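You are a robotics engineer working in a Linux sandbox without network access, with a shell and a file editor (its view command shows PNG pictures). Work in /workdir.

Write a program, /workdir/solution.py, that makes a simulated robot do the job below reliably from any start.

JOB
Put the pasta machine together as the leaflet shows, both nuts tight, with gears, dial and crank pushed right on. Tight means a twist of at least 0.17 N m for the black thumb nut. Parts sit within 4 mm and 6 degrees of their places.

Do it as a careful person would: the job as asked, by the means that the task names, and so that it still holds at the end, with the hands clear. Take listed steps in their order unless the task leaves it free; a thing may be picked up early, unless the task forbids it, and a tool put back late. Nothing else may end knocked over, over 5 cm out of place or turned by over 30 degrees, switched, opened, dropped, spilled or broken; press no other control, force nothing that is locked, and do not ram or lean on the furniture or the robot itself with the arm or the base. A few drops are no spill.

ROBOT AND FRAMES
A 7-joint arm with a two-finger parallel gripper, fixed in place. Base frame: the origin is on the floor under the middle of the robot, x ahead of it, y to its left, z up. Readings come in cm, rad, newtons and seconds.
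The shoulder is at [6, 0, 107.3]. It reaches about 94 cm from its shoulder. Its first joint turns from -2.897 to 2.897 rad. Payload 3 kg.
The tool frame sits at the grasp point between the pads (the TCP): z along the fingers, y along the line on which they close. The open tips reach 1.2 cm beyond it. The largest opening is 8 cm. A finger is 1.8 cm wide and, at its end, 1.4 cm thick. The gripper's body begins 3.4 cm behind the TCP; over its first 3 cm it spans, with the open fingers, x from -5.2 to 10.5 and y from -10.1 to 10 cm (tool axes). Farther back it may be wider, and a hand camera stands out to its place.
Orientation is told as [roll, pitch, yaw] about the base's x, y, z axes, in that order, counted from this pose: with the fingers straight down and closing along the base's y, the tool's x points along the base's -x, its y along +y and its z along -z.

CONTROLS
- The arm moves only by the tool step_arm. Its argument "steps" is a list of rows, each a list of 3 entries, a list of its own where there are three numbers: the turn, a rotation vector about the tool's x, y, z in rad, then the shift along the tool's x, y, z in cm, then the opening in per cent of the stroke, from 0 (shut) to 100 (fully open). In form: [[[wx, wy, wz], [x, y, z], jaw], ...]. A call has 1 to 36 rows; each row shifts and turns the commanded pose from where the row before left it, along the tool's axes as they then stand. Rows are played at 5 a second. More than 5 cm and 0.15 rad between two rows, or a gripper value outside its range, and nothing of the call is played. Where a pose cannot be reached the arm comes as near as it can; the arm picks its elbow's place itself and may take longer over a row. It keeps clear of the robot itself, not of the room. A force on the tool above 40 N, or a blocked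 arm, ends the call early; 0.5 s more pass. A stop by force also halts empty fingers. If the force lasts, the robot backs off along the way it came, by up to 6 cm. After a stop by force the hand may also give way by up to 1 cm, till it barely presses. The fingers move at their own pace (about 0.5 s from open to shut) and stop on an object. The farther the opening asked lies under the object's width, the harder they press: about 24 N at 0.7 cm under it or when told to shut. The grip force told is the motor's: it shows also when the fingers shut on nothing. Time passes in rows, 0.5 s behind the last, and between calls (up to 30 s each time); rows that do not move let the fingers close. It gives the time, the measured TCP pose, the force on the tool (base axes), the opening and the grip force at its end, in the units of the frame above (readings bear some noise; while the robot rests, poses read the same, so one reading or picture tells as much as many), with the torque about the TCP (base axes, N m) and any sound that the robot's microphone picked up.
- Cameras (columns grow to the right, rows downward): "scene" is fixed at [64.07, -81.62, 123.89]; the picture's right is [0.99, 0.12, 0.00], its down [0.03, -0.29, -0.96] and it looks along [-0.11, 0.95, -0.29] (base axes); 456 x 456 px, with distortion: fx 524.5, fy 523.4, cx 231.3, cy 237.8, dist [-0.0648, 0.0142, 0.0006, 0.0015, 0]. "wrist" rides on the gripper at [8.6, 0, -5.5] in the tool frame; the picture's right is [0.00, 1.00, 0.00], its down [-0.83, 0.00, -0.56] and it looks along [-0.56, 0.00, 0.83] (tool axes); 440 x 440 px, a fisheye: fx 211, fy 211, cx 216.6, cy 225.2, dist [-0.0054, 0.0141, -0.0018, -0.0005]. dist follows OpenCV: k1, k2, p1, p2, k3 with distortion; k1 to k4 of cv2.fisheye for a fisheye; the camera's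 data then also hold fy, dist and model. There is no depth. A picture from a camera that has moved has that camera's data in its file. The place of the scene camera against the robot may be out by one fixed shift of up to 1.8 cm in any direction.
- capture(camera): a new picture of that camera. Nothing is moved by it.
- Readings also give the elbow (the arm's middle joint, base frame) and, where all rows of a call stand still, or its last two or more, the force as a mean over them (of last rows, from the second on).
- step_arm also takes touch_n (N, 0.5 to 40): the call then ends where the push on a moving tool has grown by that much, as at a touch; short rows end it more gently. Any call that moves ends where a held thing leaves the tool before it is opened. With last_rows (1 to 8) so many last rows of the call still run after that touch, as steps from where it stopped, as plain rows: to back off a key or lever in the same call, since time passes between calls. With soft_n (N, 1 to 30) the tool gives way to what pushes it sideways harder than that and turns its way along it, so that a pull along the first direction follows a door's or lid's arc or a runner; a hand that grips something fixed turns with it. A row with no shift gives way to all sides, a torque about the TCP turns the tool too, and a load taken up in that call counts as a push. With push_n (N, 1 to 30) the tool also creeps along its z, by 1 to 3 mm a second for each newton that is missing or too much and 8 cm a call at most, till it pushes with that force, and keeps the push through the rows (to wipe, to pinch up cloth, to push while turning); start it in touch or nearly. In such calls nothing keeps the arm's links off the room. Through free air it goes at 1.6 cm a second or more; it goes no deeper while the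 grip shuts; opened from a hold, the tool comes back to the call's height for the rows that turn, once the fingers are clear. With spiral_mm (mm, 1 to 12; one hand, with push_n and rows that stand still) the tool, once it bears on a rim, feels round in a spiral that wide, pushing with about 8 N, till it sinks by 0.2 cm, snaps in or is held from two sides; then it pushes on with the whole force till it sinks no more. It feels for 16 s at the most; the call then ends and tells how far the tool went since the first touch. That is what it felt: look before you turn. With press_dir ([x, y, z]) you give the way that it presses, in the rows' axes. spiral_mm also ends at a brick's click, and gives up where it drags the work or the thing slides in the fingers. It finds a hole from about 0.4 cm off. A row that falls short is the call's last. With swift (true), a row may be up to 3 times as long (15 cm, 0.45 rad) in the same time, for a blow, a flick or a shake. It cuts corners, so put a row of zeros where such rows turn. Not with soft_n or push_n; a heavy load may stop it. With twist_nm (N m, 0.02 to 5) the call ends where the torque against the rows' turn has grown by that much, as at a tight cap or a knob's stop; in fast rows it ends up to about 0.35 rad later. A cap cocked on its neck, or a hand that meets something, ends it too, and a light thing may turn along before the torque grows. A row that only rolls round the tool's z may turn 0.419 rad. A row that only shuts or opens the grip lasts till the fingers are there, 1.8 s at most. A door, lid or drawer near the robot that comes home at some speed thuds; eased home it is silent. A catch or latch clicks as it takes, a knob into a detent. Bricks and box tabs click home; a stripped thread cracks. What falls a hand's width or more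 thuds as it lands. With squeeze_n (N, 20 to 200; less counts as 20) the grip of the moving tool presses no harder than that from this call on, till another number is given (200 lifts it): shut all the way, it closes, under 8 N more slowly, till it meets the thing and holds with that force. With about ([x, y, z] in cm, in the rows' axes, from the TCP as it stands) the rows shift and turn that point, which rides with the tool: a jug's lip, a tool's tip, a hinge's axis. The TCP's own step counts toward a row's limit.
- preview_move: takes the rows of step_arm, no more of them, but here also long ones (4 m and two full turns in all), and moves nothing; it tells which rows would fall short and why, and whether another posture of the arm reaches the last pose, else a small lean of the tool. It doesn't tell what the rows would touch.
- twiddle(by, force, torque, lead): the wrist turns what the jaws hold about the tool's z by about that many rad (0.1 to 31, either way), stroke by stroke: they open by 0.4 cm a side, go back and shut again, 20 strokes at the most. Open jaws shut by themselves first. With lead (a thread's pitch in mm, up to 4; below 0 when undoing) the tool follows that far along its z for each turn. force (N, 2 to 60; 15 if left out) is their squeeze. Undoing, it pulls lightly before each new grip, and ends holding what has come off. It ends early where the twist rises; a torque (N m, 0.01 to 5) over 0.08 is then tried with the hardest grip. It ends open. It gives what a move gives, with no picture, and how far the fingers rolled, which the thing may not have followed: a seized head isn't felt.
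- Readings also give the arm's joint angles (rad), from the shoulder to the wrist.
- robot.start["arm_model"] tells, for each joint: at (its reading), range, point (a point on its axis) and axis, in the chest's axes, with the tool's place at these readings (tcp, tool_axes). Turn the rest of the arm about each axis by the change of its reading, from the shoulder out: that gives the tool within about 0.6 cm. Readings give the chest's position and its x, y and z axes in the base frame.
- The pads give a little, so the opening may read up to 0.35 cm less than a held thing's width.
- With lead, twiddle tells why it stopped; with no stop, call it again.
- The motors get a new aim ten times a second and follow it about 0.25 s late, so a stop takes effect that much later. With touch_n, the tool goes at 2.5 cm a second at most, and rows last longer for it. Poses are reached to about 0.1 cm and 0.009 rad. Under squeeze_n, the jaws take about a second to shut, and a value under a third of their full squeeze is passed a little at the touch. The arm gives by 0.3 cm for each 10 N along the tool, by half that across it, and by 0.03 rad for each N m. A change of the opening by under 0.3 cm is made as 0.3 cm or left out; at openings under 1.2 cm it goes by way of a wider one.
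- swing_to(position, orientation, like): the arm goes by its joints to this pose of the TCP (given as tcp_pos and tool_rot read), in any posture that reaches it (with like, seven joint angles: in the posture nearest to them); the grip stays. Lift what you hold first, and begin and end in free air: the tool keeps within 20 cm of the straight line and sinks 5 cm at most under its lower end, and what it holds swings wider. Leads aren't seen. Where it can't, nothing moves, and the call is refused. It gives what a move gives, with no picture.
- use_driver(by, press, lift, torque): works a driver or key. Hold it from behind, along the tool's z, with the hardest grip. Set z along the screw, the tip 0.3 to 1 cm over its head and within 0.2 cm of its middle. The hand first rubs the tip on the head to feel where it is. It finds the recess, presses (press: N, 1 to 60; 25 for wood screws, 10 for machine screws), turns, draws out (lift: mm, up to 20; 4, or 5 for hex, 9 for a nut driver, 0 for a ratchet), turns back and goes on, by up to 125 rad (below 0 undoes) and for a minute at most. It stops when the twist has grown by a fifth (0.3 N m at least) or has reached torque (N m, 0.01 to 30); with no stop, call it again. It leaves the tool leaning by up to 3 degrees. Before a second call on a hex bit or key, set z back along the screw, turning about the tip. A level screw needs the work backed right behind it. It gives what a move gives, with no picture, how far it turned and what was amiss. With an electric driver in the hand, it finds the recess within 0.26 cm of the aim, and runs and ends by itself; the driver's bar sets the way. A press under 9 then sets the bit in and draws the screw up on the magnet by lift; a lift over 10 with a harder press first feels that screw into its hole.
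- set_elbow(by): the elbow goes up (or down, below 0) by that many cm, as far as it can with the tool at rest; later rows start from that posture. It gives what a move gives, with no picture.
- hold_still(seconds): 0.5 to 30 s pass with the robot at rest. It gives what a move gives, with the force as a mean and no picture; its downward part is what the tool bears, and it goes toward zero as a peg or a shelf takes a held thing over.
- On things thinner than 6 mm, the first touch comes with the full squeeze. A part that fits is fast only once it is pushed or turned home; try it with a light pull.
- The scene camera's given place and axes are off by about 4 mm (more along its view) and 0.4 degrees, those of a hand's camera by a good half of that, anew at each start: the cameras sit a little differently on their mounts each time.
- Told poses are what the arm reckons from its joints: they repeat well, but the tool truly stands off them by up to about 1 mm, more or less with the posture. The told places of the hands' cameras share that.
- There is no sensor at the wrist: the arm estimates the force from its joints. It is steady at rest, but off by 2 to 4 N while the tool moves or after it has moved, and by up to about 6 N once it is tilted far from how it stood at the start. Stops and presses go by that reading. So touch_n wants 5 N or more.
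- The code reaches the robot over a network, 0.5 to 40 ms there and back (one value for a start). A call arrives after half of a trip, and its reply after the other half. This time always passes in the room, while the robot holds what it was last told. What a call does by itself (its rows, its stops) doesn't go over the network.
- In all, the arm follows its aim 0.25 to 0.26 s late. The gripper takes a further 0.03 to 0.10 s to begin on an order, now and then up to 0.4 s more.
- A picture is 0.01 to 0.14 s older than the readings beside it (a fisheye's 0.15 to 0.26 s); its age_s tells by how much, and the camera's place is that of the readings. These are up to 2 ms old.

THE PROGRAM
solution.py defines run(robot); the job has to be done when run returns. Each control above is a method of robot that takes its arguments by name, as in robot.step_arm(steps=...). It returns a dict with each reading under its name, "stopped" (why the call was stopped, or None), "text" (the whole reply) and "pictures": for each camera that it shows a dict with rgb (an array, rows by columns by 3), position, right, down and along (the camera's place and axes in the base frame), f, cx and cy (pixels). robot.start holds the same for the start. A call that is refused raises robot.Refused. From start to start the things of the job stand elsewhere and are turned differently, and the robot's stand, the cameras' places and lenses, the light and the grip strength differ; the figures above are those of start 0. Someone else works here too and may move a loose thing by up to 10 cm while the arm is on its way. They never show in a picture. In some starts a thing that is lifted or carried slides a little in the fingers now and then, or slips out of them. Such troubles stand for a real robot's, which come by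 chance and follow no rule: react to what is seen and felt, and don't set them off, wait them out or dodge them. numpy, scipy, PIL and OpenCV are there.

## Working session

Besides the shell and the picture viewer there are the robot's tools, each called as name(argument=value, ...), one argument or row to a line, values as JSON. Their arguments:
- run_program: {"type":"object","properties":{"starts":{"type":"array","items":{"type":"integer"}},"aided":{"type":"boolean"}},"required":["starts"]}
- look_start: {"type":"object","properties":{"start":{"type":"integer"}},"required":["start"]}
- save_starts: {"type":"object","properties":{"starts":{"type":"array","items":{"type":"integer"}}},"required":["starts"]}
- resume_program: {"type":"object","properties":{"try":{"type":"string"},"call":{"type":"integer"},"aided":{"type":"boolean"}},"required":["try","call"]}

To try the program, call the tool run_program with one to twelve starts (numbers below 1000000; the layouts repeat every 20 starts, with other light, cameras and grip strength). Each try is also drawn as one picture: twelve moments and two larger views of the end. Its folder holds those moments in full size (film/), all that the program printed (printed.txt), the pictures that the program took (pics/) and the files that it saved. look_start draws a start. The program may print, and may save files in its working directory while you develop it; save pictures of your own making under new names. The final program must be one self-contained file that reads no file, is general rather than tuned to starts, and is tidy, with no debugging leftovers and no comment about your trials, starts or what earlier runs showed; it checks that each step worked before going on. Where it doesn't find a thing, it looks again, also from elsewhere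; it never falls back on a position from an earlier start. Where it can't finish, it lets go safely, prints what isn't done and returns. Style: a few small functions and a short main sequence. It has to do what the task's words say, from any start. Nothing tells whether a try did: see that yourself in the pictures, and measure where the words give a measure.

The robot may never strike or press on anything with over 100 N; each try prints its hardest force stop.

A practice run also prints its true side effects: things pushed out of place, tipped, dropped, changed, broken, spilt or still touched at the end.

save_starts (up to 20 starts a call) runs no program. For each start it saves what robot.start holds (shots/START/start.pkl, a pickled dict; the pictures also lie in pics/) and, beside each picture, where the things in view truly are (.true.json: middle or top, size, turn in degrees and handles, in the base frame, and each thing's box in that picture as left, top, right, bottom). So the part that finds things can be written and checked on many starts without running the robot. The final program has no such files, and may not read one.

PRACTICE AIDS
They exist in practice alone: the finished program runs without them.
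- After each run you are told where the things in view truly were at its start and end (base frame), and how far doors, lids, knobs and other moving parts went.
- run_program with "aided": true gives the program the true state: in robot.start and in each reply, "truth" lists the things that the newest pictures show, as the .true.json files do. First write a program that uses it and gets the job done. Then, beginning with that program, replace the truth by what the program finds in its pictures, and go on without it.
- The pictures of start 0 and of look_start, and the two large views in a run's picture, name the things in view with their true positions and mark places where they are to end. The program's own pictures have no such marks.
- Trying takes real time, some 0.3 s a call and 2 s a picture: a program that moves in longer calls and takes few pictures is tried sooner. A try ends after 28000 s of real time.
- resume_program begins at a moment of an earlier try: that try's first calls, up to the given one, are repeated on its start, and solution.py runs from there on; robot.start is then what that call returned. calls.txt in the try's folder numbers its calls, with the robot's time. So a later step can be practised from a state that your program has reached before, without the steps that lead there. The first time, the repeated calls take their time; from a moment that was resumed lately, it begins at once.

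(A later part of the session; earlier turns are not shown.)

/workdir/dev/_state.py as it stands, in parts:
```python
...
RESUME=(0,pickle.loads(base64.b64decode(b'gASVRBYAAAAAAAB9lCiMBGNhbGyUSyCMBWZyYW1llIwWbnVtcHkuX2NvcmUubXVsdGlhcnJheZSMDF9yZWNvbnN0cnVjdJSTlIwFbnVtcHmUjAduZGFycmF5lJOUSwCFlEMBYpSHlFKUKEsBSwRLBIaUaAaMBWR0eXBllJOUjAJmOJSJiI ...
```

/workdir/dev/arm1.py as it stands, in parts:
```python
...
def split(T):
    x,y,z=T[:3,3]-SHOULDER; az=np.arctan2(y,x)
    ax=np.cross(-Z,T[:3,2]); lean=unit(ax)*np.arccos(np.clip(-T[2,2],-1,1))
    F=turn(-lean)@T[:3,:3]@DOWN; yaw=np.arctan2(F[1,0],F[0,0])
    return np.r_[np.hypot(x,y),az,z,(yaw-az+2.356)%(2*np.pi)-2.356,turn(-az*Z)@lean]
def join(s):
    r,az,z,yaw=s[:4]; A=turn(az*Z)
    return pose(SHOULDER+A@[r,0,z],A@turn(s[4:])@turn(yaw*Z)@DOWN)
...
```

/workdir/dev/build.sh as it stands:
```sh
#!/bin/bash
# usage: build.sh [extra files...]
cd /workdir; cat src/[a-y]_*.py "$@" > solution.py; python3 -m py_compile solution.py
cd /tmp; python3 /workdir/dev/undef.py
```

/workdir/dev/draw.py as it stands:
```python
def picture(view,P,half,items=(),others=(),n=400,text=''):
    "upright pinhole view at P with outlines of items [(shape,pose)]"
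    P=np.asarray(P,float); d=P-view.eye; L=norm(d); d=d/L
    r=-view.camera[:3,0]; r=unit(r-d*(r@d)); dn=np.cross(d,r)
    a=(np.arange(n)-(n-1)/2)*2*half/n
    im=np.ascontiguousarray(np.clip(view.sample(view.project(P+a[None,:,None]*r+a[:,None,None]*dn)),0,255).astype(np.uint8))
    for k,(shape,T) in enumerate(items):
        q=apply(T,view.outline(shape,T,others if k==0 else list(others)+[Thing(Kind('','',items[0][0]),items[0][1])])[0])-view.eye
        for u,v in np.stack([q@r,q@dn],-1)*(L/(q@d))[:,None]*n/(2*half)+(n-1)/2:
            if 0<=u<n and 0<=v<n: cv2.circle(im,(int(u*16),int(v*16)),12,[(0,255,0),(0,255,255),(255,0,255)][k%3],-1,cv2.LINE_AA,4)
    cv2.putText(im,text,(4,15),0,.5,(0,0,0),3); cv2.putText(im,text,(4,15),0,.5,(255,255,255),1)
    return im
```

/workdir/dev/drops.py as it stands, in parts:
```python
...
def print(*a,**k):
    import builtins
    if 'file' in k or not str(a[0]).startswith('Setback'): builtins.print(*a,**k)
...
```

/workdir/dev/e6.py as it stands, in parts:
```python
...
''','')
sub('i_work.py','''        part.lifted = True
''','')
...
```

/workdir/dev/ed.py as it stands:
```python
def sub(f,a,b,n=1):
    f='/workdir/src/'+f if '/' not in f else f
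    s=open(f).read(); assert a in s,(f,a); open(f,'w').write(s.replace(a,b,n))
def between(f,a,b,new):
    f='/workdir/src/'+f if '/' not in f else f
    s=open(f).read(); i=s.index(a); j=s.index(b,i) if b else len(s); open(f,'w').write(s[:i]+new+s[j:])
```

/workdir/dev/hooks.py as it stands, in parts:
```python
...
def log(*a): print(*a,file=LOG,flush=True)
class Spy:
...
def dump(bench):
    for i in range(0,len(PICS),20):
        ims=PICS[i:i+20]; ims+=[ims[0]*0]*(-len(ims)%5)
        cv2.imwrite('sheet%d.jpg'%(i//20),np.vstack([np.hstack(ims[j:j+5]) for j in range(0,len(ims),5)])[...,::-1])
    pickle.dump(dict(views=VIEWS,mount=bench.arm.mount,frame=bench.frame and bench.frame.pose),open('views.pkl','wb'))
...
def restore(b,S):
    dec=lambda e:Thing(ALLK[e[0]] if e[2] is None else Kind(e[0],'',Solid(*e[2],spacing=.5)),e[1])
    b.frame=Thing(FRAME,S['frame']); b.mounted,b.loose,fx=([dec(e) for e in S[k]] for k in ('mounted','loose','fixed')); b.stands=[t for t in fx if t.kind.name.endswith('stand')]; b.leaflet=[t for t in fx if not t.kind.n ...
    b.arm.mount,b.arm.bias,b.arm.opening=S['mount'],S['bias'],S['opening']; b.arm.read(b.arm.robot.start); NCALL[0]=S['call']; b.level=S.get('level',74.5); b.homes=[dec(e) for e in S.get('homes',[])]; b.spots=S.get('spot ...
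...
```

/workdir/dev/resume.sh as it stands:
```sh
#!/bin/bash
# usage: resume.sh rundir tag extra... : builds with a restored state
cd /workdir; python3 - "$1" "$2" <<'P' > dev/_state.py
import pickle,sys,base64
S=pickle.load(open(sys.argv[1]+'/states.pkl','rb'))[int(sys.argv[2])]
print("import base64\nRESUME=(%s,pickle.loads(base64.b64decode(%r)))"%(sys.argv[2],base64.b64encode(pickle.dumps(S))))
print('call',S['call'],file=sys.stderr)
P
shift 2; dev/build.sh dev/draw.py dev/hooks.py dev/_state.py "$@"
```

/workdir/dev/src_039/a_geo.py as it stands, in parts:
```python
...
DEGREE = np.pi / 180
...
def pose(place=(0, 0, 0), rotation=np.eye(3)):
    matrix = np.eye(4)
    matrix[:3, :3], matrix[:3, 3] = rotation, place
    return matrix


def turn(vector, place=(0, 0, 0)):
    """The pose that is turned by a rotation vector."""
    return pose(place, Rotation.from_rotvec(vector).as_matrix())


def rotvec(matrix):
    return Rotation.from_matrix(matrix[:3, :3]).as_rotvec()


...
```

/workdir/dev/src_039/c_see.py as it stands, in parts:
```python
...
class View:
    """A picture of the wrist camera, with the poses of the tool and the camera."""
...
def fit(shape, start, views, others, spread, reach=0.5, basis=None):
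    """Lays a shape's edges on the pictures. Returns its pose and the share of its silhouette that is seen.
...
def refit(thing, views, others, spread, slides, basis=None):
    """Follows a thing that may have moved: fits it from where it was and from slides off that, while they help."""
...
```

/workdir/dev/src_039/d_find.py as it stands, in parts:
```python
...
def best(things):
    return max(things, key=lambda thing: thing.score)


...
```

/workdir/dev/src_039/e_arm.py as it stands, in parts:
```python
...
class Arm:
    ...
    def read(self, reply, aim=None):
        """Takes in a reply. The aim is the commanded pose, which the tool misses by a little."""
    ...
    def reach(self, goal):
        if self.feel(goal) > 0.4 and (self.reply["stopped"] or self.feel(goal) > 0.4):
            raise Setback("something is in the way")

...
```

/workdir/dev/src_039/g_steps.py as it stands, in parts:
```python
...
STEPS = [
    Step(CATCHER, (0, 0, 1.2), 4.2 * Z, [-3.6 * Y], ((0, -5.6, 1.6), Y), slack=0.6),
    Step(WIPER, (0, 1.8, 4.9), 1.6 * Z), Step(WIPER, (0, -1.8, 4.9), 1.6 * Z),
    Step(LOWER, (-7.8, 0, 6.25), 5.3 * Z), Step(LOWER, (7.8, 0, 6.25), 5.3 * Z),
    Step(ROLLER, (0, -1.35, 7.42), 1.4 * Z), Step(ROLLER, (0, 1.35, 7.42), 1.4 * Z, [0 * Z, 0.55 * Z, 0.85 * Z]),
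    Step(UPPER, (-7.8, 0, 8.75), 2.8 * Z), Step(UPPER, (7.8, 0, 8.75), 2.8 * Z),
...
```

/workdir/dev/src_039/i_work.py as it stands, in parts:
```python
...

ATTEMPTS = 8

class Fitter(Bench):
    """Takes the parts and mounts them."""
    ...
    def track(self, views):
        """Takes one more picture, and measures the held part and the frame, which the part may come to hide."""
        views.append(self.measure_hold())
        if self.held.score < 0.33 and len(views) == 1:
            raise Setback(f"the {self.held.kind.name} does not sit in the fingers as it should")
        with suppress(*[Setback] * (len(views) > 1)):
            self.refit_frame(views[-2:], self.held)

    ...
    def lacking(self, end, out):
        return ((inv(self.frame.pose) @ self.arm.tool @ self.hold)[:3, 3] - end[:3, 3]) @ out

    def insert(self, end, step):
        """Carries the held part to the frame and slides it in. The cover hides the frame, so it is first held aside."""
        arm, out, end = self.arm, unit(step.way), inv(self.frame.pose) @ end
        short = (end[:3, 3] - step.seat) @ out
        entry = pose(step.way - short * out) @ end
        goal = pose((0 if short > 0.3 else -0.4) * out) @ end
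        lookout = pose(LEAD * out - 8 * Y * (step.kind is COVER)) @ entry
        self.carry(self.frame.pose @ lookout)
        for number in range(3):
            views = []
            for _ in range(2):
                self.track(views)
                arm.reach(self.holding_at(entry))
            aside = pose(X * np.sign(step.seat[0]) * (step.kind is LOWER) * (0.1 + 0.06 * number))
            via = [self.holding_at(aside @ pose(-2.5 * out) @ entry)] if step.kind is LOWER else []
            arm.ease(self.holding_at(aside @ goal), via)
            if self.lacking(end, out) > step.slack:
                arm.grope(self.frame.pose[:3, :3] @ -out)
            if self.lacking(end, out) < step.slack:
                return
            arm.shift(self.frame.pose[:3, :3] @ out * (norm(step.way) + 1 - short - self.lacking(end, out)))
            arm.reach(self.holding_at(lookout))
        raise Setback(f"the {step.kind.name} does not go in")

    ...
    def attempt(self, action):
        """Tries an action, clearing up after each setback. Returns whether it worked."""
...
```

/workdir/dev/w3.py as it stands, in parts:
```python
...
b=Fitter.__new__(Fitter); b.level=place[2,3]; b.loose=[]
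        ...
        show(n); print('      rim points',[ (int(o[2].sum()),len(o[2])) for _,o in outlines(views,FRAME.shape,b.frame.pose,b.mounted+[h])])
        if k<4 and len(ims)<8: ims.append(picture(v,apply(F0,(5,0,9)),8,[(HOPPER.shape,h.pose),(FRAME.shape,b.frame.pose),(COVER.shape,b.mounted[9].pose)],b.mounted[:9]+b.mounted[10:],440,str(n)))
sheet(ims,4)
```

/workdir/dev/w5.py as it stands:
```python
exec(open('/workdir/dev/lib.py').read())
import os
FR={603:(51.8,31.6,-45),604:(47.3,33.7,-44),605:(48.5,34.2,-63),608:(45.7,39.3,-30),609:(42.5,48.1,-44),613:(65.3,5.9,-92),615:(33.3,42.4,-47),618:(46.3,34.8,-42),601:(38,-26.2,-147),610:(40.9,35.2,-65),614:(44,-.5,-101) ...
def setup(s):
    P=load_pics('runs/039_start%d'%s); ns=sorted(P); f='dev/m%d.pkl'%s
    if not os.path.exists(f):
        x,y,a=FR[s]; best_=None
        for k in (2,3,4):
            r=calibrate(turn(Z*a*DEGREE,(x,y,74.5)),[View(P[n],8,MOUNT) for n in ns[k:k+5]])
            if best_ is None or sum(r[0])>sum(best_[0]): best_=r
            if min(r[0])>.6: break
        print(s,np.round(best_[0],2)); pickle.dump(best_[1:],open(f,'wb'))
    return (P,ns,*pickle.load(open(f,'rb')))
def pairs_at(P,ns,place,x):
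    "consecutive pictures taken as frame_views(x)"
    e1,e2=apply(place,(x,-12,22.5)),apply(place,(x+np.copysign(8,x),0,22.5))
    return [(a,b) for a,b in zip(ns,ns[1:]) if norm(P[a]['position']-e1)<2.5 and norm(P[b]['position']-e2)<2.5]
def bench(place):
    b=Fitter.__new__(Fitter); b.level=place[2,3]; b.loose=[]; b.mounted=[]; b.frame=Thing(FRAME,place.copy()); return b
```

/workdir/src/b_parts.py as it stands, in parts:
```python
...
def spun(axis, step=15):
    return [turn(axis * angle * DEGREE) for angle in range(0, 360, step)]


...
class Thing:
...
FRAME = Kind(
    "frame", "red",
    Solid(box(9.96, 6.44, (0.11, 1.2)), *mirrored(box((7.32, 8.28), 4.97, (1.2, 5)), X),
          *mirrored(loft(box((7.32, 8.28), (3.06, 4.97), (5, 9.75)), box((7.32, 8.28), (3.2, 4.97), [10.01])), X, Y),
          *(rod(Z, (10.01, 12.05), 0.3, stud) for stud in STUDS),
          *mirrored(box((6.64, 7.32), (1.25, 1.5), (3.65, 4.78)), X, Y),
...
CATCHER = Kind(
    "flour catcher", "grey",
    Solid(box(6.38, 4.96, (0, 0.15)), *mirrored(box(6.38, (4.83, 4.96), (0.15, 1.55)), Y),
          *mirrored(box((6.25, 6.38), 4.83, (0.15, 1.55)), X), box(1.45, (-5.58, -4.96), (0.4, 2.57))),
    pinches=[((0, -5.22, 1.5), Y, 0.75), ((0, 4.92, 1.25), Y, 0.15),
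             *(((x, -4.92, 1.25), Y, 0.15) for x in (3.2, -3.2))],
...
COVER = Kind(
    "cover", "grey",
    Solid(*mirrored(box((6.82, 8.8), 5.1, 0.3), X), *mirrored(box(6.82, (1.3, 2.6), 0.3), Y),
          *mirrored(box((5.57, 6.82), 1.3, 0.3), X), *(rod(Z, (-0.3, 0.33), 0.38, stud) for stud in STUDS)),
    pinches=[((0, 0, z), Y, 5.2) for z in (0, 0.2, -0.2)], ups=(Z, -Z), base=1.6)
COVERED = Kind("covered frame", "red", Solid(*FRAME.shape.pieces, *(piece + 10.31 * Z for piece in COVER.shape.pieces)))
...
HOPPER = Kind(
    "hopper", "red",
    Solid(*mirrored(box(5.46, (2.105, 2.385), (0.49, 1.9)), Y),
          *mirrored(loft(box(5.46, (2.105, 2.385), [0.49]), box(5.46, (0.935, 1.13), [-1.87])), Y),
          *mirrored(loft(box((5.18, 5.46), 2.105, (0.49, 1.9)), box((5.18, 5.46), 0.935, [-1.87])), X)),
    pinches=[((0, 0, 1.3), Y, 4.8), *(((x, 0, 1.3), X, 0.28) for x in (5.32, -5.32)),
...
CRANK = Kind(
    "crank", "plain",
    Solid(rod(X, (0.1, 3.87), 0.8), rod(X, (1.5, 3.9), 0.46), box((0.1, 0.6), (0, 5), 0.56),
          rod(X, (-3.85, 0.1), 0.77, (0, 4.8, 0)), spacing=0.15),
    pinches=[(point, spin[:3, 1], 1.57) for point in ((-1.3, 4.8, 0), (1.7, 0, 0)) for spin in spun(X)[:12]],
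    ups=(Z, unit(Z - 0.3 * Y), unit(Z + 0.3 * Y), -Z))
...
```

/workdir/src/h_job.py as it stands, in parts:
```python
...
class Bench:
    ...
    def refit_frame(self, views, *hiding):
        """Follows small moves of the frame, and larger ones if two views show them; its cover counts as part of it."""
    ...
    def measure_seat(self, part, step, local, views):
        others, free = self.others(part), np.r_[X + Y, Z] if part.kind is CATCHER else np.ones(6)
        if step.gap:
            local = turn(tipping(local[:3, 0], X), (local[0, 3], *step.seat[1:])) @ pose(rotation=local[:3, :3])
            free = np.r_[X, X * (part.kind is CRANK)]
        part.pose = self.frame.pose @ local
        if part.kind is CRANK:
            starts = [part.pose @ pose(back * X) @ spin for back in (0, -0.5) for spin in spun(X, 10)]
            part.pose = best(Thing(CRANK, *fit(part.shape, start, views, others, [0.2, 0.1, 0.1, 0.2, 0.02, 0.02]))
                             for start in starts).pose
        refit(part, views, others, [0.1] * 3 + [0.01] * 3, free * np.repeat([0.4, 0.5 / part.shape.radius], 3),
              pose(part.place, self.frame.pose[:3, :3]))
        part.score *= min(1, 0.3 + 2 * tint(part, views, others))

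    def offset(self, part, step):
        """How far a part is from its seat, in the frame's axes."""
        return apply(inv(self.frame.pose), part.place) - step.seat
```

```bash
cd /workdir; cat src/d_find.py; sed -n 1,62p src/b_parts.py | sed -n 12,62p
```

```text
# ---------------------------------------------------------------- finding

CELL = 0.25


class Chart:
    """The colours of a square of the table from above, blended from views; near views count most."""

    def __init__(self, views, centre, half, floor=TABLE):
        steps = np.arange(-half, half, CELL)
        self.views, self.floor = views, floor
        self.grid = np.stack(np.meshgrid(centre[0] + steps, centre[1] + steps, floor + 2), -1)[:, :, 0]
        self.pixels = [view.project(self.grid) for view in views]
        rays = [self.grid - view.eye for view in views]
        weights = np.array([view.covers(pixels) * (unit(ray) @ view.tool[:3, 2] > 0.4) * (30 / norm(ray, axis=-1)) ** 8
                            for view, pixels, ray in zip(views, self.pixels, rays)], np.float32)
        self.weights = weights / (weights.sum(0) + 1e-6)

    def __getitem__(self, colour):
        return sum(weight * view.sample(pixels, colour)
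                   for view, pixels, weight in zip(self.views, self.pixels, self.weights))

    @cached_property
    def on_table(self):
        """Which cells lie within the outline of the wood."""
        wood = cv2.morphologyEx((self["wood"] > 0.5).astype(np.uint8), cv2.MORPH_OPEN, np.ones((9, 9)))
        patches = cv2.findContours(wood, cv2.RETR_EXTERNAL, cv2.CHAIN_APPROX_SIMPLE)[0]
        large = [patch for patch in patches if cv2.contourArea(patch) > max(map(cv2.contourArea, patches)) / 8]
        return cv2.fillConvexPoly(wood, cv2.convexHull(np.vstack(large)), 1) if large else wood + 1


def footprint(pieces, corner, size):
    """Convex pieces as seen from above, in a square of cells that begins at the corner."""
    inside = np.zeros((size, size), np.uint8)
    for piece in pieces:
        cv2.fillConvexPoly(inside, cv2.convexHull(((piece[:, :2] - corner) / CELL * 16).astype(np.int32)), 1, shift=4)
    return inside


def template(shape, attitude):
    """A filter that answers to a shape's footprint in one colour, with other colours round it."""
    half = int(shape.radius / CELL) + 8
    inside = footprint([piece @ attitude[:3, :3].T for piece in shape.pieces], -half * CELL, 2 * half + 1)
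    gap = cv2.distanceTransform(1 - inside, cv2.DIST_L2, 3) * CELL
    around = (gap > 0.5) & (gap < 1.4)
    return (inside / inside.sum() - around / around.sum()).astype(np.float32)


def resting(kind, up, heading, place):
    """The kind's pose on a level surface at the place."""
    attitude = turn(Z * heading) @ turn(tipping(up, Z))
    return pose(place - Z * apply(attitude, kind.shape.corners)[:, 2].min()) @ attitude


def levelled(thing):
    """A thing's pose, set exactly to rest if its small slant may be an error of sight."""
    slant = min((tipping(thing.pose[:3, :3] @ up, Z) for up in thing.kind.ups), key=norm)
    small = norm(np.cross(slant @ thing.pose[:3, :3], thing.shape.corners), axis=1).max() < 0.27
    return turn(slant * small, thing.place) @ pose(-thing.place) @ thing.pose


def guesses(kind, up, chart, others, count):
    """Yields the poses at which the kind's footprint matches the chart best."""
    colours = chart[kind.colour]
    headings = np.linspace(0, 2 * np.pi, 8 * int(2 + kind.shape.radius), endpoint=False)
    matches = np.array([cv2.filter2D(colours, -1, template(kind.shape, resting(kind, up, heading, 0)))
                        for heading in headings])
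    known = [apply(other.pose, piece) for other in others for piece in other.shape.pieces]
    tall = [piece for piece in known if piece[:, 2].max() > chart.floor + 1.5]
    taken = footprint(tall, chart.grid[0, 0, :2], len(colours))
    within_reach = norm((chart.grid - SHOULDER)[..., :2], axis=-1) < 100
    merit = matches.max(0) * chart.on_table * within_reach * (1 - 0.65 * cv2.dilate(taken, np.ones((3, 3))))
    while count and merit.max() > 0.15:
        peak = np.unravel_index(merit.argmax(), merit.shape)
        merit[norm(chart.grid - chart.grid[peak], axis=-1) < 2.5] = 0
        heading = headings[matches[:, peak[0], peak[1]].argmax()]
        starts = [resting(kind, up, heading + extra, chart.grid[peak] + (lift - 2) * Z)
                  for extra in np.arange(0, 6.2, np.pi / 2 if kind.shape.radius < 3 else np.pi)
                  for lift in ([0] if kind is FRAME else [0.2, kind.base or 1.2])]
        if all(overlap(Thing(kind, starts[-1]), other) < 0.5 for other in others):
            count -= 1
            yield starts


def nearest(views, place, count=3):
    seeing = [view for view in views if view.covers(view.project(place))]
    return sorted(seeing, key=lambda view: norm(view.eye - place))[:count]


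def tint(thing, views, others):
    """The share of a thing's picture that has its colour."""
    points = apply(thing.pose, np.vstack([0.3 * piece.mean(0) + 0.7 * piece for piece in thing.shape.pieces]))
    shares = [view.sample(view.project(points)[None], thing.kind.colour)[0][view.sees(points, others)]
              for view in views]
    return np.concatenate([[0], *shares]).mean()


def overlap(one, two):
    """How deep two things reach into each other (negative: the gap between them)."""
    gap = norm(one.place - two.place) - one.shape.radius - two.shape.radius
    if gap > 1:
        return -gap
    return max(a.shape.depth(apply(inv(a.pose) @ b.pose, b.shape.skin)).max() for a, b in ((one, two), (two, one)))


def on_wood(thing, views):
    """The share of a ring round a thing that shows bare wood."""
    ring = apply(pose(np.r_[thing.place[:2], BOARD]), rod(Z, [0], thing.shape.radius + 1))
    return np.mean([view.sample(view.project(ring)[None], "wood") for view in views] or [0])


def marked(thing, views, others):
    """How plainly a thing's dark marks show where they should, from -1 to 1."""
    spots, normals, steps = np.array(thing.kind.marks).transpose(1, 0, 2) @ thing.pose[:3, :3].T
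    spots, shown = spots + thing.place, []
    for view in views:
        inside, *beside = view.sample(view.project(np.array([spots, spots - steps, spots + steps])), "light") + 10
        in_sight = (dot(normals, unit(view.eye - spots)) > 0.3) & view.sees(spots, others)
        shown += list(ramp(inside / np.min(beside, 0), 0.99, 0.92)[in_sight])
    return 2 * np.mean(shown or [0.5]) - 1


def creased(thing, views, others):
    """The share of a thing's inner edges that show."""
    weights = [edge_terms(view, outline, thing.pose, 1.5, thing.pose)[2][~outline[2]]
               for view, outline in outlines(views, thing.shape, thing.pose, others)]
    return (np.concatenate([[0], *weights]) > 0.12).mean()


def examine(kind, start, views, others, facing):
    """Fits a part near a pose and scores it. Given a facing, it scores more the more it lies as laid out."""
    views, rise = nearest(views, start[:3, 3]), Thing(kind, start).bottom - TABLE - kind.base
    lean = 0.15 if kind.shape.radius < 5 else 0.02
    spread = [0.5, 0.5, 0.5, lean, lean, 0.15]
    if level := kind.base and abs(rise) < 0.25 and start[2, 2] > 0.999:
        start, spread[2:5] = pose(-rise * Z) @ start, (0.06, 0.004, 0.004)
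    thing = Thing(kind, *fit(kind.shape, start, views, others, spread, 0.6))
    on_frame = any(other.kind is FRAME and norm((other.place - thing.place)[:2]) < 11 for other in others)
    thing.score *= min(1, 0.3 + 1.4 * tint(thing, views, others))
    thing.score *= min(1, 0.5 + 0.3 * on_frame + 1.5 * on_wood(thing, views))
    thing.score -= max(0, TABLE - 0.2 - thing.bottom) + 0.03 * norm(tipping(thing.pose[2, :3], Z))
    if kind in STREWN:
        thing.score += 0.3 * (creased(thing, views, others) - 0.5)
    elif kind in LAID_OUT:
        thing.score += (0.12 * level - 0.06) * norm(facing) + 0.06 * thing.pose[:3, 0] @ facing
    if kind.marks:
        thing.score += 0.15 * marked(thing, views, others)
    return thing


def best(things):
    return max(things, key=lambda thing: thing.score)


def polish(thing, views, others, facing):
    """Fits again from poses round the thing's, for as long as that helps; a small thing may face any way."""
    if thing.shape.radius < 3:
        starts = [pose(thing.place) @ spin @ pose(-thing.place) @ thing.pose for spin in spun(Z, 20)]
        thing = best([thing] + [examine(thing.kind, start, views, others, facing) for start in starts])
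    for step in (1.2, 0.5):
        for _ in range(3):
            moves = [move for way in (X, Y, Z, -X, -Y, -Z)
                     for move in (pose(step * way), turn(way * step / (1 + thing.shape.radius)))]
            starts = [thing.pose] + [thing.pose @ move for move in moves]
            before, thing = thing.score, best([thing] + [examine(thing.kind, start, views, others, facing)
                                                         for start in starts])
            if thing.score < before + 0.04:
                break
    return thing


def apart(thing, others):
    return all(overlap(thing, other) < 0.15 and norm(thing.place - other.place) > 1.5 for other in others)


def winners(matches, count, views, others, facing):
    """Polishes the best matches and picks good ones that lie apart from each other and from all known things."""
    found, matches = [], sorted((thing for thing in matches if thing.score > 0.15), key=lambda thing: -thing.score)
    while len(found) < count and matches:
        rivals = [polish(thing, views, others + found, facing)
                  for thing in matches[:4] if thing.score > matches[0].score - 0.25]
        good = [thing for thing in rivals if thing.score > 0.33 and apart(thing, others + found)]
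        found += [best(good)] if good else []
        matches = [thing for thing in matches if apart(thing, found)] if good else matches[len(rivals):]
    return found


def search(kind, chart, others, facing, count=1, hints=(), enough=1):
    """The best matches for a kind in the chart. While they are poor, it tries again from shifted guesses."""
    groups = [starts for up in kind.ups for starts in guesses(kind, up, chart, others, count + 3)]
    groups += [[hint] for hint in hints]
    found = []
    for shifts in ([0 * X], rod(Z, [0], 0.9)[::4]):
        matches = [best(examine(kind, pose(shift) @ start, chart.views, others, facing)
                        for start, shift in product(starts, shifts)) for starts in groups]
        found = winners(found + matches, count, chart.views, others, facing)
        if sum(thing.score > 0.72 for thing in found) >= enough:
            break
    return found


def find_leaflet(chart, frame, parts):
    """The leaflet as an obstacle: a wall that leans back from the near edge of the largest white sheet."""
    local = apply(inv(frame.pose), chart.grid)
    paper = ((chart["white"] > 0.5) & (local[..., 1] > 10) & (abs(local[..., 0]) < 50)).astype(np.uint8)
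    for part in parts:
        paper[norm(chart.grid - part.place, axis=-1) < part.shape.radius + 1.5] = 0
    sheets = cv2.findContours(cv2.morphologyEx(paper, cv2.MORPH_CLOSE, np.ones((5, 5))), cv2.RETR_EXTERNAL, 2)[0]
    if not sheets or max(map(cv2.contourArea, sheets)) * CELL ** 2 < 250:
        return []
    columns, rows = cv2.approxPolyDP(cv2.convexHull(max(sheets, key=cv2.contourArea)), 6, True)[:, 0].T
    corners = chart.grid[rows, columns] * (1, 1, 0) + Z * TABLE
    a, b = max(zip(corners, np.roll(corners, -1, 0)), key=lambda edge: (edge[1] - edge[0]) @ frame.pose[:3, 0])
    wall = loft(box(norm(b - a) / 2 + 1, (0, 25), (0, 0.1)), box(norm(b - a) / 2 + 1, (16, 25), (28, 29)))
    return [Thing(Kind("leaflet", "white", Solid(wall, spacing=0.5)),
                  turn(Z * np.arctan2(*(b - a)[1::-1]), (a + b) / 2))]


def find_spots(chart, things):
    """Bare, level places on the table between the things, at an easy reach; the best first."""
    disc = cv2.getStructuringElement(cv2.MORPH_ELLIPSE, (33, 33))
    light = cv2.GaussianBlur(np.log(chart["light"] + 10), (0, 0), 1)
    roughness = cv2.dilate(np.hypot(*np.gradient(light)), disc)
    bare = cv2.erode(cv2.GaussianBlur(chart["wood"], (0, 0), 2), disc)
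    hull = ConvexHull(np.vstack([thing.corners for thing in things])[:, :2])
    outside = (chart.grid[..., :2] @ hull.equations[:, :2].T + hull.equations[:, 2]).max(-1)
    cost = 15 * roughness - bare + abs(norm(chart.grid[..., :2] - SHOULDER[:2], axis=-1) - 48) / 40 + 9 * (outside > 0)
    spots = []
    for _ in range(5):
        spots.append(chart.grid[np.unravel_index(cost.argmin(), cost.shape)] * (1, 1, 0) + TABLE * Z)
        cost[norm(chart.grid - spots[-1], axis=-1) < 7] = np.inf
    return spots


def spun(axis, step=15):
    return [turn(axis * angle * DEGREE) for angle in range(0, 360, step)]


@dataclass(eq=False)
class Kind:
    """A sort of part: how it looks, how it may lie and where it may be pinched."""
    name: str
    colour: str
    shape: Solid
    pinches: tuple = ()         # each a point, the closing direction and the width
    ups: tuple = (Z,)           # its directions that may point up at rest, the usual one first
    twins: tuple = (pose(),)    # the turns that make no difference to it
    base: float = 0             # how high over the table it comes, if it comes level
    fixture: tuple = ()         # the stand that it comes on
    marks: tuple = ()           # dark spots that tell its ends apart: each a point, its normal and a step off it


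@dataclass(eq=False)
class Thing:
    kind: Kind
    pose: np.ndarray
    score: float = 0            # how well it matched the pictures

    @property
    def shape(self):
        return self.kind.shape

    @property
    def place(self):
        return self.pose[:3, 3]

    @property
    def corners(self):
        return apply(self.pose, self.shape.corners)

    @property
    def bottom(self):
        return self.corners[:, 2].min()

    @property
    def tilt(self):
        """How far it is from upright."""
        return np.arccos(min(1, max((self.pose @ twin)[2, 2] for twin in self.kind.twins)))


FRAME = Kind(
    "frame", "red",
    Solid(box(9.96, 6.44, (0.11, 1.2)), *mirrored(box((7.32, 8.28), 4.97, (1.2, 5)), X),
          *mirrored(loft(box((7.32, 8.28), (3.06, 4.97), (5, 9.75)), box((7.32, 8.28), (3.2, 4.97), [10.01])), X, Y),
          *(rod(Z, (10.01, 12.05), 0.3, stud) for stud in STUDS),
```

```bash
cd /workdir; python3 - <<'E'
exec(open('/workdir/dev/ed.py').read())
between('h_job.py','    def refit_frame(','        self.frame.score = frame.score','''    def refit_frame(self, views, *hiding):
        """Follows small moves of the frame, and larger ones if two views show them.

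        Its cover, which hides much of it, counts as part of it, but not for the finer work on its studs and shafts.
        """
        covers = [part for part in self.mounted if part.kind is COVER and all(one.kind is HOPPER for one in hiding)]
        others = [part for part in [*self.mounted, *hiding] if part not in covers]
        start = turn(Z * rotvec(self.frame.pose)[2], np.r_[self.frame.place[:2], self.level])
        frame = Thing(COVERED if covers else FRAME, start)
        for slide in (0.4, 0.9, 1.6) if views[1:] else (0.4,):
            if frame.score < 0.55:
                refit(frame, views, others, [0.1, 0.1, 0.01, 1e-4, 1e-4, 0.01], [slide, slide, 0, 0, 0, slide / 10])
''')
E
sed -i 's/if k<4 and len(ims)<8/if k<4 and len(ims)<8/; s/^        show(n); print(.*$/        show(n)/' dev/w3.py; python3 dev/w3.py | cut -c1-60
cat > dev/w9.py <<'E'
exec(open('/workdir/dev/w5.py').read())
P,ns,place,mount=setup(605); b=bench(place)
F0=turn(Z*-63.6*DEGREE,(48.3,34.3,b.level))@turn(Z*.65*DEGREE,(-.065,.08,0))
vs=[View(P[n],8,mount) for n in (831,833)]
for d in ((-1,0,0),(-1.65,0,.6),(-2,0,0),(-2.5,.1,0),(1.5,1,2),(0,-1.5,-3),(3,0,0),(-2,2,4),(0,2.5,0),(1,-3,0)):
    b.frame=Thing(FRAME,F0@turn(Z*d[2]*DEGREE,(*d[:2],0))); b.mounted=[Thing(s.kind,b.frame.pose@pose(s.seat)) for s in STEPS[:12]]; t0=time.time()
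    try: b.refit_frame(vs)
    except Setback as e: print(e)
    L=inv(F0)@b.frame.pose; print(d,L[:2,3],'%.1f'%np.degrees(rotvec(L)[2]),'sc %.2f'%b.frame.score,'%.1fs'%(time.time()-t0))
E
python3 dev/w9.py
```

```text
538 frame [0.004 0.01 ] -0.2 sc 0.92 hopper [ 0.064  0.114 1
540 frame [-0.004  0.029] -0.4 sc 0.65 hopper [ 0.419  0.081
547 frame [0.016 0.069] -0.7 sc 0.83 hopper [-0.677  0.141 1
549 frame [0.017 0.052] -0.4 sc 0.64 hopper [-1.325  0.189 1
555 frame [-0.001  0.089] -0.6 sc 0.74 hopper [-1.32   0.21 
557 frame [0.014 0.06 ] -0.5 sc 0.65 hopper [-1.252  0.214 1
590 frame [-0.01   0.048] -0.3 sc 0.78 hopper [ 0.067 -0.005
592 frame [0.003 0.034] -0.4 sc 0.72 hopper [ 0.236  0.002 1
598 frame [0.016 0.031] -0.4 sc 0.88 hopper [-0.525  0.039 1
600 frame [0.013 0.008] -0.3 sc 0.69 hopper [-0.796  0.068 1
606 frame [0.039 0.013] -0.2 sc 0.75 hopper [-1.304  0.052 1
608 frame [ 0.025 -0.001] -0.1 sc 0.72 hopper [-1.581  0.068
642 frame [0.012 0.033] -0.3 sc 0.86 hopper [-1.496 -0.022 1
644 frame [0.016 0.036] -0.4 sc 0.75 hopper [-1.497  0.039 1
650 frame [0.01  0.035] -0.5 sc 0.82 hopper [-1.566 -0.048 1
652 frame [0.007 0.038] -0.4 sc 0.76 hopper [-1.618  0.046 1
745 frame [0.018 0.05 ] -0.4 sc 0.79 hopper [-2.35   0.019 1
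747 frame [0.008 0.06 ] -0.5 sc 0.67 hopper [-2.49   0.088 1
753 frame [0.02 0.06] -0.5 sc 0.72 hopper [-2.476  0.127 15.
755 frame [0.013 0.059] -0.5 sc 0.61 hopper [-2.53   0.085 1
796 frame [0.014 0.036] -0.2 sc 0.77 hopper [-1.953  0.003 1
798 frame [0.004 0.037] -0.2 sc 0.65 hopper [-1.695  0.029 1
804 frame [0.026 0.043] -0.3 sc 0.76 hopper [-1.967  0.13  1
806 frame [0.011 0.022] -0.2 sc 0.63 hopper [-1.573  0.174 1
(-1, 0, 0) [ 0.016 -0.026] 0.1 sc 0.79 1.4s
(-1.65, 0, 0.6) [ 0.015 -0.029] 0.1 sc 0.77 1.8s
(-2, 0, 0) [-1.914 -0.033] 0.1 sc 0.46 1.3s
(-2.5, 0.1, 0) [-2.528 -0.027] 0.2 sc 0.42 1.3s
(1.5, 1, 2) [ 0.015 -0.008] 0.3 sc 0.69 2.2s
(0, -1.5, -3) [-0.005  0.013] -0.8 sc 0.60 1.8s
(3, 0, 0) [ 3.098 -0.026] 0.0 sc 0.40 1.5s
the frame is not where it was
(-2, 2, 4) [-2.  2.] 4.0 sc 0.28 1.4s
(0, 2.5, 0) [0.004 2.507] 0.3 sc 0.39 1.4s
(1, -3, 0) [ 0.025 -1.336] 0.1 sc 0.50 2.2s
```

```bash
cd /workdir; python3 - <<'E'
exec(open('/workdir/dev/ed.py').read())
sub('h_job.py','for slide in (0.4, 0.9, 1.6) if views[1:] else (0.4,):','for slide in np.arange(0.4, 3, 0.5) if views[1:] else [0.4]:')
sub('h_job.py','''        if part.kind is CRANK:
            starts = [part.pose @ pose(back * X) @ spin for back in (0, -0.5) for spin in spun(X, 10)]
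            part.pose = best(Thing(CRANK, *fit(part.shape, start, views, others, [0.2, 0.1, 0.1, 0.2, 0.02, 0.02]))
                             for start in starts).pose
''','''        if part.kind is CRANK:
            starts = [part.pose @ pose(back * X) @ spin for back in (0, -0.5) for spin in spun(X, 10)]
            part.pose = best_fit(CRANK, starts, views, others, [0.2, 0.1, 0.1, 0.2, 0.02, 0.02])
        if part.kind is CATCHER:
            starts = [part.pose, *(self.frame.pose @ pose(step.seat - back * Y) for back in np.arange(0, 4.5, 0.4))]
            part.pose = best_fit(CATCHER, starts, views, others, [0.1, 0.2, 0.05, 0.005, 0.005, 0.01])
''')
sub('d_find.py','''def polish(''','''def best_fit(kind, starts, views, others, spread):
    return best(Thing(kind, *fit(kind.shape, start, views, others, spread)) for start in starts).pose


def polish(''')
sub('i_work.py','''            if self.lacking(end, out) > step.slack:
''','''            if self.lacking(end, out) > (0.15 if step.kind is CATCHER else step.slack):
''')
sub('i_work.py','''        """Carries the held part to the frame and slides it in. The cover hides the frame, so it is first held aside."""
''','''        """Carries the held part to the frame and slides it in; where it snags, it feels round for the way.

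        The cover hides the frame, so it is first held aside. The catcher may snag on a low rail, so little counts.
        """
''')
sub('i_work.py','ATTEMPTS = 8','ATTEMPTS = 12')
E
python3 dev/w9.py; cat > dev/w6.py <<'E'
exec(open('/workdir/dev/w5.py').read())
for s in map(int,sys.argv[1:]):
    P,ns,place,mount=setup(s); b=bench(place); line=''
    for k,pair in enumerate(pairs_at(P,ns,place,0)[:4 if s in (610,601,605) else 2]):
        vs=[View(P[n],8,mount) for n in pair]; part=Thing(CATCHER,b.frame.pose@pose((0,-3.6*(k==0),1.2))); b.refit_frame(vs,part); res=[]
        for start in ((0,-3.6*(k==0),1.2),(0.1,-.35,0.9),(-.2,-1.5,1.5)):
            b.measure_seat(part,STEPS[0],pose(start),vs); res.append('%s %.2f'%(b.offset(part,STEPS[0]).round(2),part.score))
        print(s,pair,*res,flush=True)
E
(python3 dev/w6.py 603 604 605 608 609 613 > dev/o1.txt 2>&1 & python3 dev/w6.py 615 618 601 610 614 616 > dev/o2.txt 2>&1; wait); cat dev/o1.txt dev/o2.txt
```

```text
(-1, 0, 0) [ 0.016 -0.026] 0.1 sc 0.79 1.3s
(-1.65, 0, 0.6) [-0.013 -0.027] 0.0 sc 0.70 1.8s
(-2, 0, 0) [ 0.015 -0.029] 0.1 sc 0.76 2.1s
(-2.5, 0.1, 0) [ 0.014 -0.029] 0.1 sc 0.74 2.5s
(1.5, 1, 2) [ 0.022 -0.013] 0.3 sc 0.70 2.3s
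(0, -1.5, -3) [ 0.016 -0.088] -0.8 sc 0.58 1.9s
(3, 0, 0) [ 3.246 -0.029] 0.1 sc 0.43 3.2s
the frame is not where it was
(-2, 2, 4) [-2.  2.] 4.0 sc 0.33 3.1s
(0, 2.5, 0) [ 0.018 -0.007] 0.2 sc 0.67 3.0s
(1, -3, 0) [ 0.021 -0.041] -0.0 sc 0.70 2.8s
603 (67, 69) [-0.   -3.6   0.15] 0.56 [-0.   -3.6   0.15] 0.56 [-0.   -3.6   0.15] 0.56
603 (79, 82) [-0.04 -0.08  0.04] 0.60 [-0.04 -0.08  0.04] 0.60 [-0.04 -0.08  0.04] 0.60
604 (88, 90) [-0.03 -3.25  0.1 ] 0.66 [-0.03 -3.25  0.1 ] 0.66 [-0.03 -3.25  0.1 ] 0.66
604 (100, 102) [0.05 0.01 0.14] 0.57 [0.05 0.01 0.14] 0.57 [0.05 0.01 0.14] 0.57
605 (60, 62) [ 0.44 -1.12  0.17] 0.20 [ 0.18 -0.25 -0.39] 0.17 [ 0.44 -1.12  0.17] 0.20
605 (94, 96) [-0.13 -3.64  0.04] 0.67 [-0.13 -3.64  0.04] 0.67 [-0.13 -3.64  0.04] 0.67
605 (106, 108) [-0.11 -0.02  0.1 ] 0.77 [-0.11 -0.02  0.1 ] 0.77 [-0.11 -0.02  0.1 ] 0.77
605 (120, 123) [-0.13 -0.04  0.03] 0.74 [-0.13 -0.04  0.03] 0.74 [-0.13 -0.04  0.03] 0.74
608 (69, 71) [-0.1  -3.28  0.  ] 0.59 [-0.1  -3.28  0.  ] 0.59 [-0.1  -3.28  0.  ] 0.59
608 (81, 83) [-0.09 -0.06  0.02] 0.59 [-0.09 -0.06  0.02] 0.59 [-0.09 -0.06  0.02] 0.59
609 (66, 68) [-0.11 -3.71 -0.  ] 0.63 [-0.11 -3.71 -0.  ] 0.63 [-0.11 -3.71 -0.  ] 0.63
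609 (78, 81) [-0.02 -0.02 -0.  ] 0.69 [-0.02 -0.02 -0.  ] 0.69 [-0.02 -0.02 -0.  ] 0.69
613 (67, 69) [ 0.05 -3.59  0.09] 0.77 [ 0.05 -3.59  0.09] 0.77 [ 0.05 -3.59  0.09] 0.77
613 (79, 82) [0.04 0.06 0.12] 0.71 [0.04 0.06 0.12] 0.71 [0.04 0.06 0.12] 0.71
615 (79, 84) [-0.04 -3.38 -0.  ] 0.68 [-0.04 -3.38 -0.  ] 0.68 [-0.04 -3.38 -0.  ] 0.68
615 (94, 97) [-0.03 -0.03  0.04] 0.71 [-0.03 -0.03  0.04] 0.71 [-0.03 -0.03  0.04] 0.71
618 (67, 72) [ 0.02 -3.57  0.04] 0.58 [ 0.02 -3.57  0.04] 0.58 [ 0.02 -3.57  0.04] 0.58
618 (82, 84) [-0.03  0.    0.11] 0.62 [-0.03  0.    0.11] 0.62 [-0.03  0.    0.11] 0.62
601 (71, 73) [-0.1  -3.65  0.  ] 0.56 [-0.1  -3.65  0.  ] 0.56 [-0.1  -3.65  0.  ] 0.56
601 (83, 86) [-0.15 -1.22  0.03] 0.71 [-0.15 -1.22  0.03] 0.71 [-0.15 -1.22  0.03] 0.71
601 (96, 100) [-0.05 -0.09  0.01] 0.65 [-0.05 -0.09  0.01] 0.65 [-0.05 -0.09  0.01] 0.65
601 (126, 128) [-0.07 -0.08  0.02] 0.59 [-0.07 -0.08  0.02] 0.59 [-0.07 -0.08  0.02] 0.59
610 (71, 73) [-0.13 -3.67  0.07] 0.65 [-0.13 -3.67  0.07] 0.65 [-0.13 -3.67  0.07] 0.65
610 (83, 86) [-0.06  0.01  0.  ] 0.69 [-0.06  0.01  0.  ] 0.69 [-0.06  0.01  0.  ] 0.69
610 (95, 98) [-0.05  0.01 -0.  ] 0.70 [-0.05  0.01 -0.  ] 0.70 [-0.05  0.01 -0.  ] 0.70
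610 (107, 109) [-0.03 -0.   -0.03] 0.65 [-0.03 -0.   -0.03] 0.65 [-0.03 -0.   -0.03] 0.65
614 (74, 76) [-0.02 -3.48  0.03] 0.55 [-0.02 -3.48  0.03] 0.55 [-0.02 -3.48  0.03] 0.55
614 (86, 89) [-0.08 -0.04  0.01] 0.69 [-0.08 -0.04  0.01] 0.69 [-0.08 -0.04  0.01] 0.69
616 (67, 69) [-0.1  -3.41  0.11] 0.58 [-0.1  -3.41  0.11] 0.58 [-0.1  -3.41  0.11] 0.58
616 (79, 84) [-0.09 -0.08  0.01] 0.55 [-0.09 -0.08  0.01] 0.55 [-0.09 -0.08  0.01] 0.55
```

```bash
cd /workdir; python3 - <<'E'
exec(open('/workdir/dev/ed.py').read())
sub('h_job.py','''    def refit_frame(self, views, *hiding):
        """Follows small moves of the frame, and larger ones if two views show them.
''','''    def refit_frame(self, views, *hiding, reach=3):
        """Follows a move of the frame; while it matches poorly, it tries longer slides, up to the reach.
''')
sub('h_job.py','for slide in np.arange(0.4, 3, 0.5) if views[1:] else [0.4]:','for slide in np.arange(0.4, reach, 0.5):')
sub('i_work.py','self.refit_frame(views[-2:], self.held)','self.refit_frame(views[-2:], self.held, reach=0.5)')
E
cat dev/x9.py; cat > dev/x10.py <<'E'
_ins=Fitter.holding_at
def _ha(s,spot):
    return _ins(s,pose((OFF,0,0))@spot)
Fitter.holding_at=_ha
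E
(echo "OFF=0.25"; cat dev/x10.py) > dev/_x.py; dev/resume.sh runs/037_start500 0 dev/_x.py dev/x9.py
```

```text
def run(robot):
    b=Fitter(Spy(robot)); restore(b,RESUME[1])
    for i in range(RESUME[0],RESUME[0]+1):
        log('STEP',i); assert b.attempt(partial(b.install,STEPS[i]))
    dump(b); print(''.join(l[:150]+'\n' for l in open('log.txt').read().split('\n')[-16:] if 'INSP' in l or ' 8 [' in l or ' 25 [' in l))call 32
```

```bash
cd /workdir; cat > dev/x9.py <<'E'
def run(robot):
    b=Fitter(Spy(robot)); restore(b,RESUME[1])
    for i in range(RESUME[0],RESUME[0]+globals().get('COUNT',1)):
        log('STEP',i); assert b.attempt(partial(b.install,STEPS[i]))
    dump(b); print(''.join(l.split(' q [')[0][:210]+'\n' for l in open('log.txt').read().split('\n') if 'INSP' in l or 'spiral' in l or 'lacking' in l or 'SETB' in l or 'track' in l))
E
dev/resume.sh runs/037_start500 0 dev/_x.py dev/x9.py
```

```text
call 32
```

resume_program(
  try="037_start500",
  call=32,
  aided=true,
)

```text
start 500: the program ran to its end; ended at 204 s after 49 calls; force stops 0; side effects: none; picture: runs/041_start500/film.png
truly, at the start (base frame, cm): pasta machine frame middle [43.6, 44.3, 80.6], turned -36.0 degrees; lower bearing middle [5.7, 61.2, 76.3], turned -179.0 degrees; upper bearing middle [24.6, 79.1, 76.5], turned 132.0 degrees; roller wiper middle [31.0, 69.1, 76.4], turned -46.0 degrees; pasta roller middle [74.4, 24.2, 76.9], turned -138.0 degrees; brass gear middle [56.2, 18.6, 76.9], turned 127.0 degrees; lower bearing middle [21.2, 47.8, 76.5], turned 69.0 degrees; upper bearing middle [30.5, 58.1, 76.5], turned -46.0 degrees; roller wiper middle [34.6, 72.6, 76.4], turned -46.0 degrees; pasta roller middle [79.0, 28.0,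 76.9], turned -138.0 degrees; brass gear middle [60.1, 14.0, 76.9], turned 127.0 degrees; thickness dial middle [13.7, 59.7, 77.2], turned 130.0 degrees; pasta crank middle [19.0, 67.7, 76.9], turned -136.0 degrees; roller cover middle [66.6, 20.3, 76.4], turned -50.0 degrees; feed hopper middle [63.3, 47.7, 77.2], turned -45.0 degrees; flour catcher middle [51.6, 59.4, 76.6], turned -45.0 degrees
truly, at the end (base frame, cm): pasta machine frame middle [43.6, 44.3, 80.6], turned -36.0 degrees; lower bearing middle [5.7, 61.2, 76.3], turned -179.0 degrees; upper bearing middle [24.6, 79.1, 76.5], turned 132.0 degrees; roller wiper middle [31.0, 69.1, 76.4], turned -46.0 degrees; pasta roller middle [74.4, 24.2, 76.9], turned -138.0 degrees; brass gear middle [56.2, 18.6, 76.9], turned 127.0 degrees; lower bearing middle [21.2, 47.8, 76.5], turned 69.0 degrees; upper bearing middle [30.5, 58.1, 76.5], turned -46.0 degrees; roller wiper middle [34.6, 72.6, 76.4], turned -46.0 degrees; pasta roller middle [79.0, 28.0, 76.9], turned -138.0 degrees; brass gear middle [60.1, 14.0, 76.9], turned 127.0 degrees; thickness dial middle [13.7, 59.7, 77.2], turned 130.0 degrees; pasta crank middle [19.0, 67.7, 76.9], turned -136.0 degrees; roller cover middle [66.6, 20.3, 76.4], turned -50.0 degrees; feed hopper middle [63.3, 47.7, 77.2], turned -45.0 degrees; flour catcher middle [43.5, 44.1, 77.0], turned -36.0 degrees
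 track flour catcher [-0.04 -3.59  7.68] [ 0.3 -0.1  0.2] hold [-0.08 -5.22  1.84] frame [43.57 44.44 74.6 ] sc 0.65 0.77
 track flour catcher [ 0.28 -3.62  5.43] [ 0.1 -0.1  0.2] hold [-0.1  -5.23  1.86] frame [43.57 44.43 74.6 ] sc 0.68 0.77
 lacking 3.17
   55 t143 3 spiral [38.81 37.12 78.85] F [ 2.8 -1.3 -1.4] w 0.89 35.0 stopped in row 3: it sank and bears again, or is held from two sides; 
 lacking 1.90
 lacking 1.90
 track flour catcher [ 0.42 -3.51  7.7 ] [-0.1 -6.9  0.1] hold [ 0.08 -5.24  1.83] frame [43.56 44.44 74.6 ] sc 0.80 0.77
 track flour catcher [ 0.27 -3.61  5.42] [ 0.4  0.  -0.2] hold [ 0.08 -5.24  1.83] frame [43.56 44.43 74.6 ] sc 0.74 0.74
 lacking 3.30
   63 t161 3 spiral [38.37 37.03 77.68] F [ 1.8 -2.3 -0.4] w 0.89 34.8 stopped in row 3: it sank and bears again, or is held from two sides; 
 lacking 0.32
 INSPECT flour catcher off [-0.31 -3.7   0.31] [2.1 4.  1.1] sc 0.72 0.90 [43.59 44.41 74.6 ] TRUE frame [43.6, 44.3] -36.0 | [-0.12 -3.92  2.8 ] y2 t3
 INSPECT flour catcher off [-0.01 -0.02  0.02] [ 0.   0.3 -0.1] sc 0.73 0.91 [43.63 44.41 74.6 ] TRUE frame [43.6, 44.3] -36.0 | [ 0.04 -0.22  2.5 ] y0 t0
```

```bash
cd /workdir; (echo "OFF=-0.2"; cat dev/x10.py) > dev/_x.py; dev/resume.sh runs/037_start500 0 dev/_x.py dev/x9.py
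```

```text
call 32
```

resume_program(
  try="037_start500",
  call=32,
  aided=true,
)

```text
start 500: the program ran to its end; ended at 190 s after 39 calls; force stops 0; side effects: none; picture: runs/042_start500/film.png
truly, at the start (base frame, cm): pasta machine frame middle [43.6, 44.3, 80.6], turned -36.0 degrees; lower bearing middle [5.7, 61.2, 76.3], turned -179.0 degrees; upper bearing middle [24.6, 79.1, 76.5], turned 132.0 degrees; roller wiper middle [31.0, 69.1, 76.4], turned -46.0 degrees; pasta roller middle [74.4, 24.2, 76.9], turned -138.0 degrees; brass gear middle [56.2, 18.6, 76.9], turned 127.0 degrees; lower bearing middle [21.2, 47.8, 76.5], turned 69.0 degrees; upper bearing middle [30.5, 58.1, 76.5], turned -46.0 degrees; roller wiper middle [34.6, 72.6, 76.4], turned -46.0 degrees; pasta roller middle [79.0, 28.0, 76.9], turned -138.0 degrees; brass gear middle [60.1, 14.0, 76.9], turned 127.0 degrees; thickness dial middle [13.7, 59.7, 77.2], turned 130.0 degrees; pasta crank middle [19.0, 67.7, 76.9], turned -136.0 degrees; roller cover middle [66.6, 20.3, 76.4], turned -50.0 degrees; feed hopper middle [63.3, 47.7, 77.2], turned -45.0 degrees; flour catcher middle [51.6, 59.4, 76.6], turned -45.0 degrees
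truly, at the end (base frame, cm): pasta machine frame middle [43.6, 44.3, 80.6], turned -36.0 degrees; lower bearing middle [5.7, 61.2, 76.3], turned -179.0 degrees; upper bearing middle [24.6, 79.1, 76.5], turned 132.0 degrees; roller wiper middle [31.0, 69.1, 76.4], turned -46.0 degrees; pasta roller middle [74.4, 24.2, 76.9], turned -138.0 degrees; brass gear middle [56.2, 18.6, 76.9], turned 127.0 degrees; lower bearing middle [21.2, 47.8, 76.5], turned 69.0 degrees; upper bearing middle [30.5, 58.1, 76.5], turned -46.0 degrees; roller wiper middle [34.6, 72.6, 76.4], turned -46.0 degrees; pasta roller middle [79.0, 28.0, 76.9], turned -138.0 degrees; brass gear middle [60.1, 14.0, 76.9], turned 127.0 degrees; thickness dial middle [13.7, 59.7, 77.2], turned 130.0 degrees; pasta crank middle [19.0, 67.7, 76.9], turned -136.0 degrees; roller cover middle [66.6, 20.3, 76.4], turned -50.0 degrees; feed hopper middle [63.3, 47.7, 77.2], turned -45.0 degrees; flour catcher middle [43.5, 44.1, 77.0], turned -36.0 degrees
 track flour catcher [-0.15 -3.59  7.6 ] [ 0.  -0.1  0.3] hold [-0.18 -5.22  1.88] frame [43.58 44.45 74.6 ] sc 0.69 0.83
 track flour catcher [-0.21 -3.54  5.37] [-0.  -0.1  0.3] hold [-0.2  -5.23  1.9 ] frame [43.57 44.45 74.6 ] sc 0.71 0.76
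 lacking 0.20
   55 t151 3 spiral [38.31 36.98 77.5 ] F [ 0.6 -1.3 -0.6] w 0.86 34.3 stopped in row 3: it sank and bears again, or is held from two sides; 
 lacking -0.10
 INSPECT flour catcher off [-0.02 -3.94 -0.03] [ 0.3 -1.2 -1. ] sc 0.69 0.89 [43.61 44.39 74.6 ] TRUE frame [43.6, 44.3] -36.0 | [-0.02 -4.22  2.5 ] y-1 t0
 INSPECT flour catcher off [-0.09 -0.01  0.01] [ 0.  -1.1 -0.7] sc 0.63 0.86 [43.6  44.41 74.6 ] TRUE frame [43.6, 44.3] -36.0 | [ 0.04 -0.22  2.5 ] y0 t0
```

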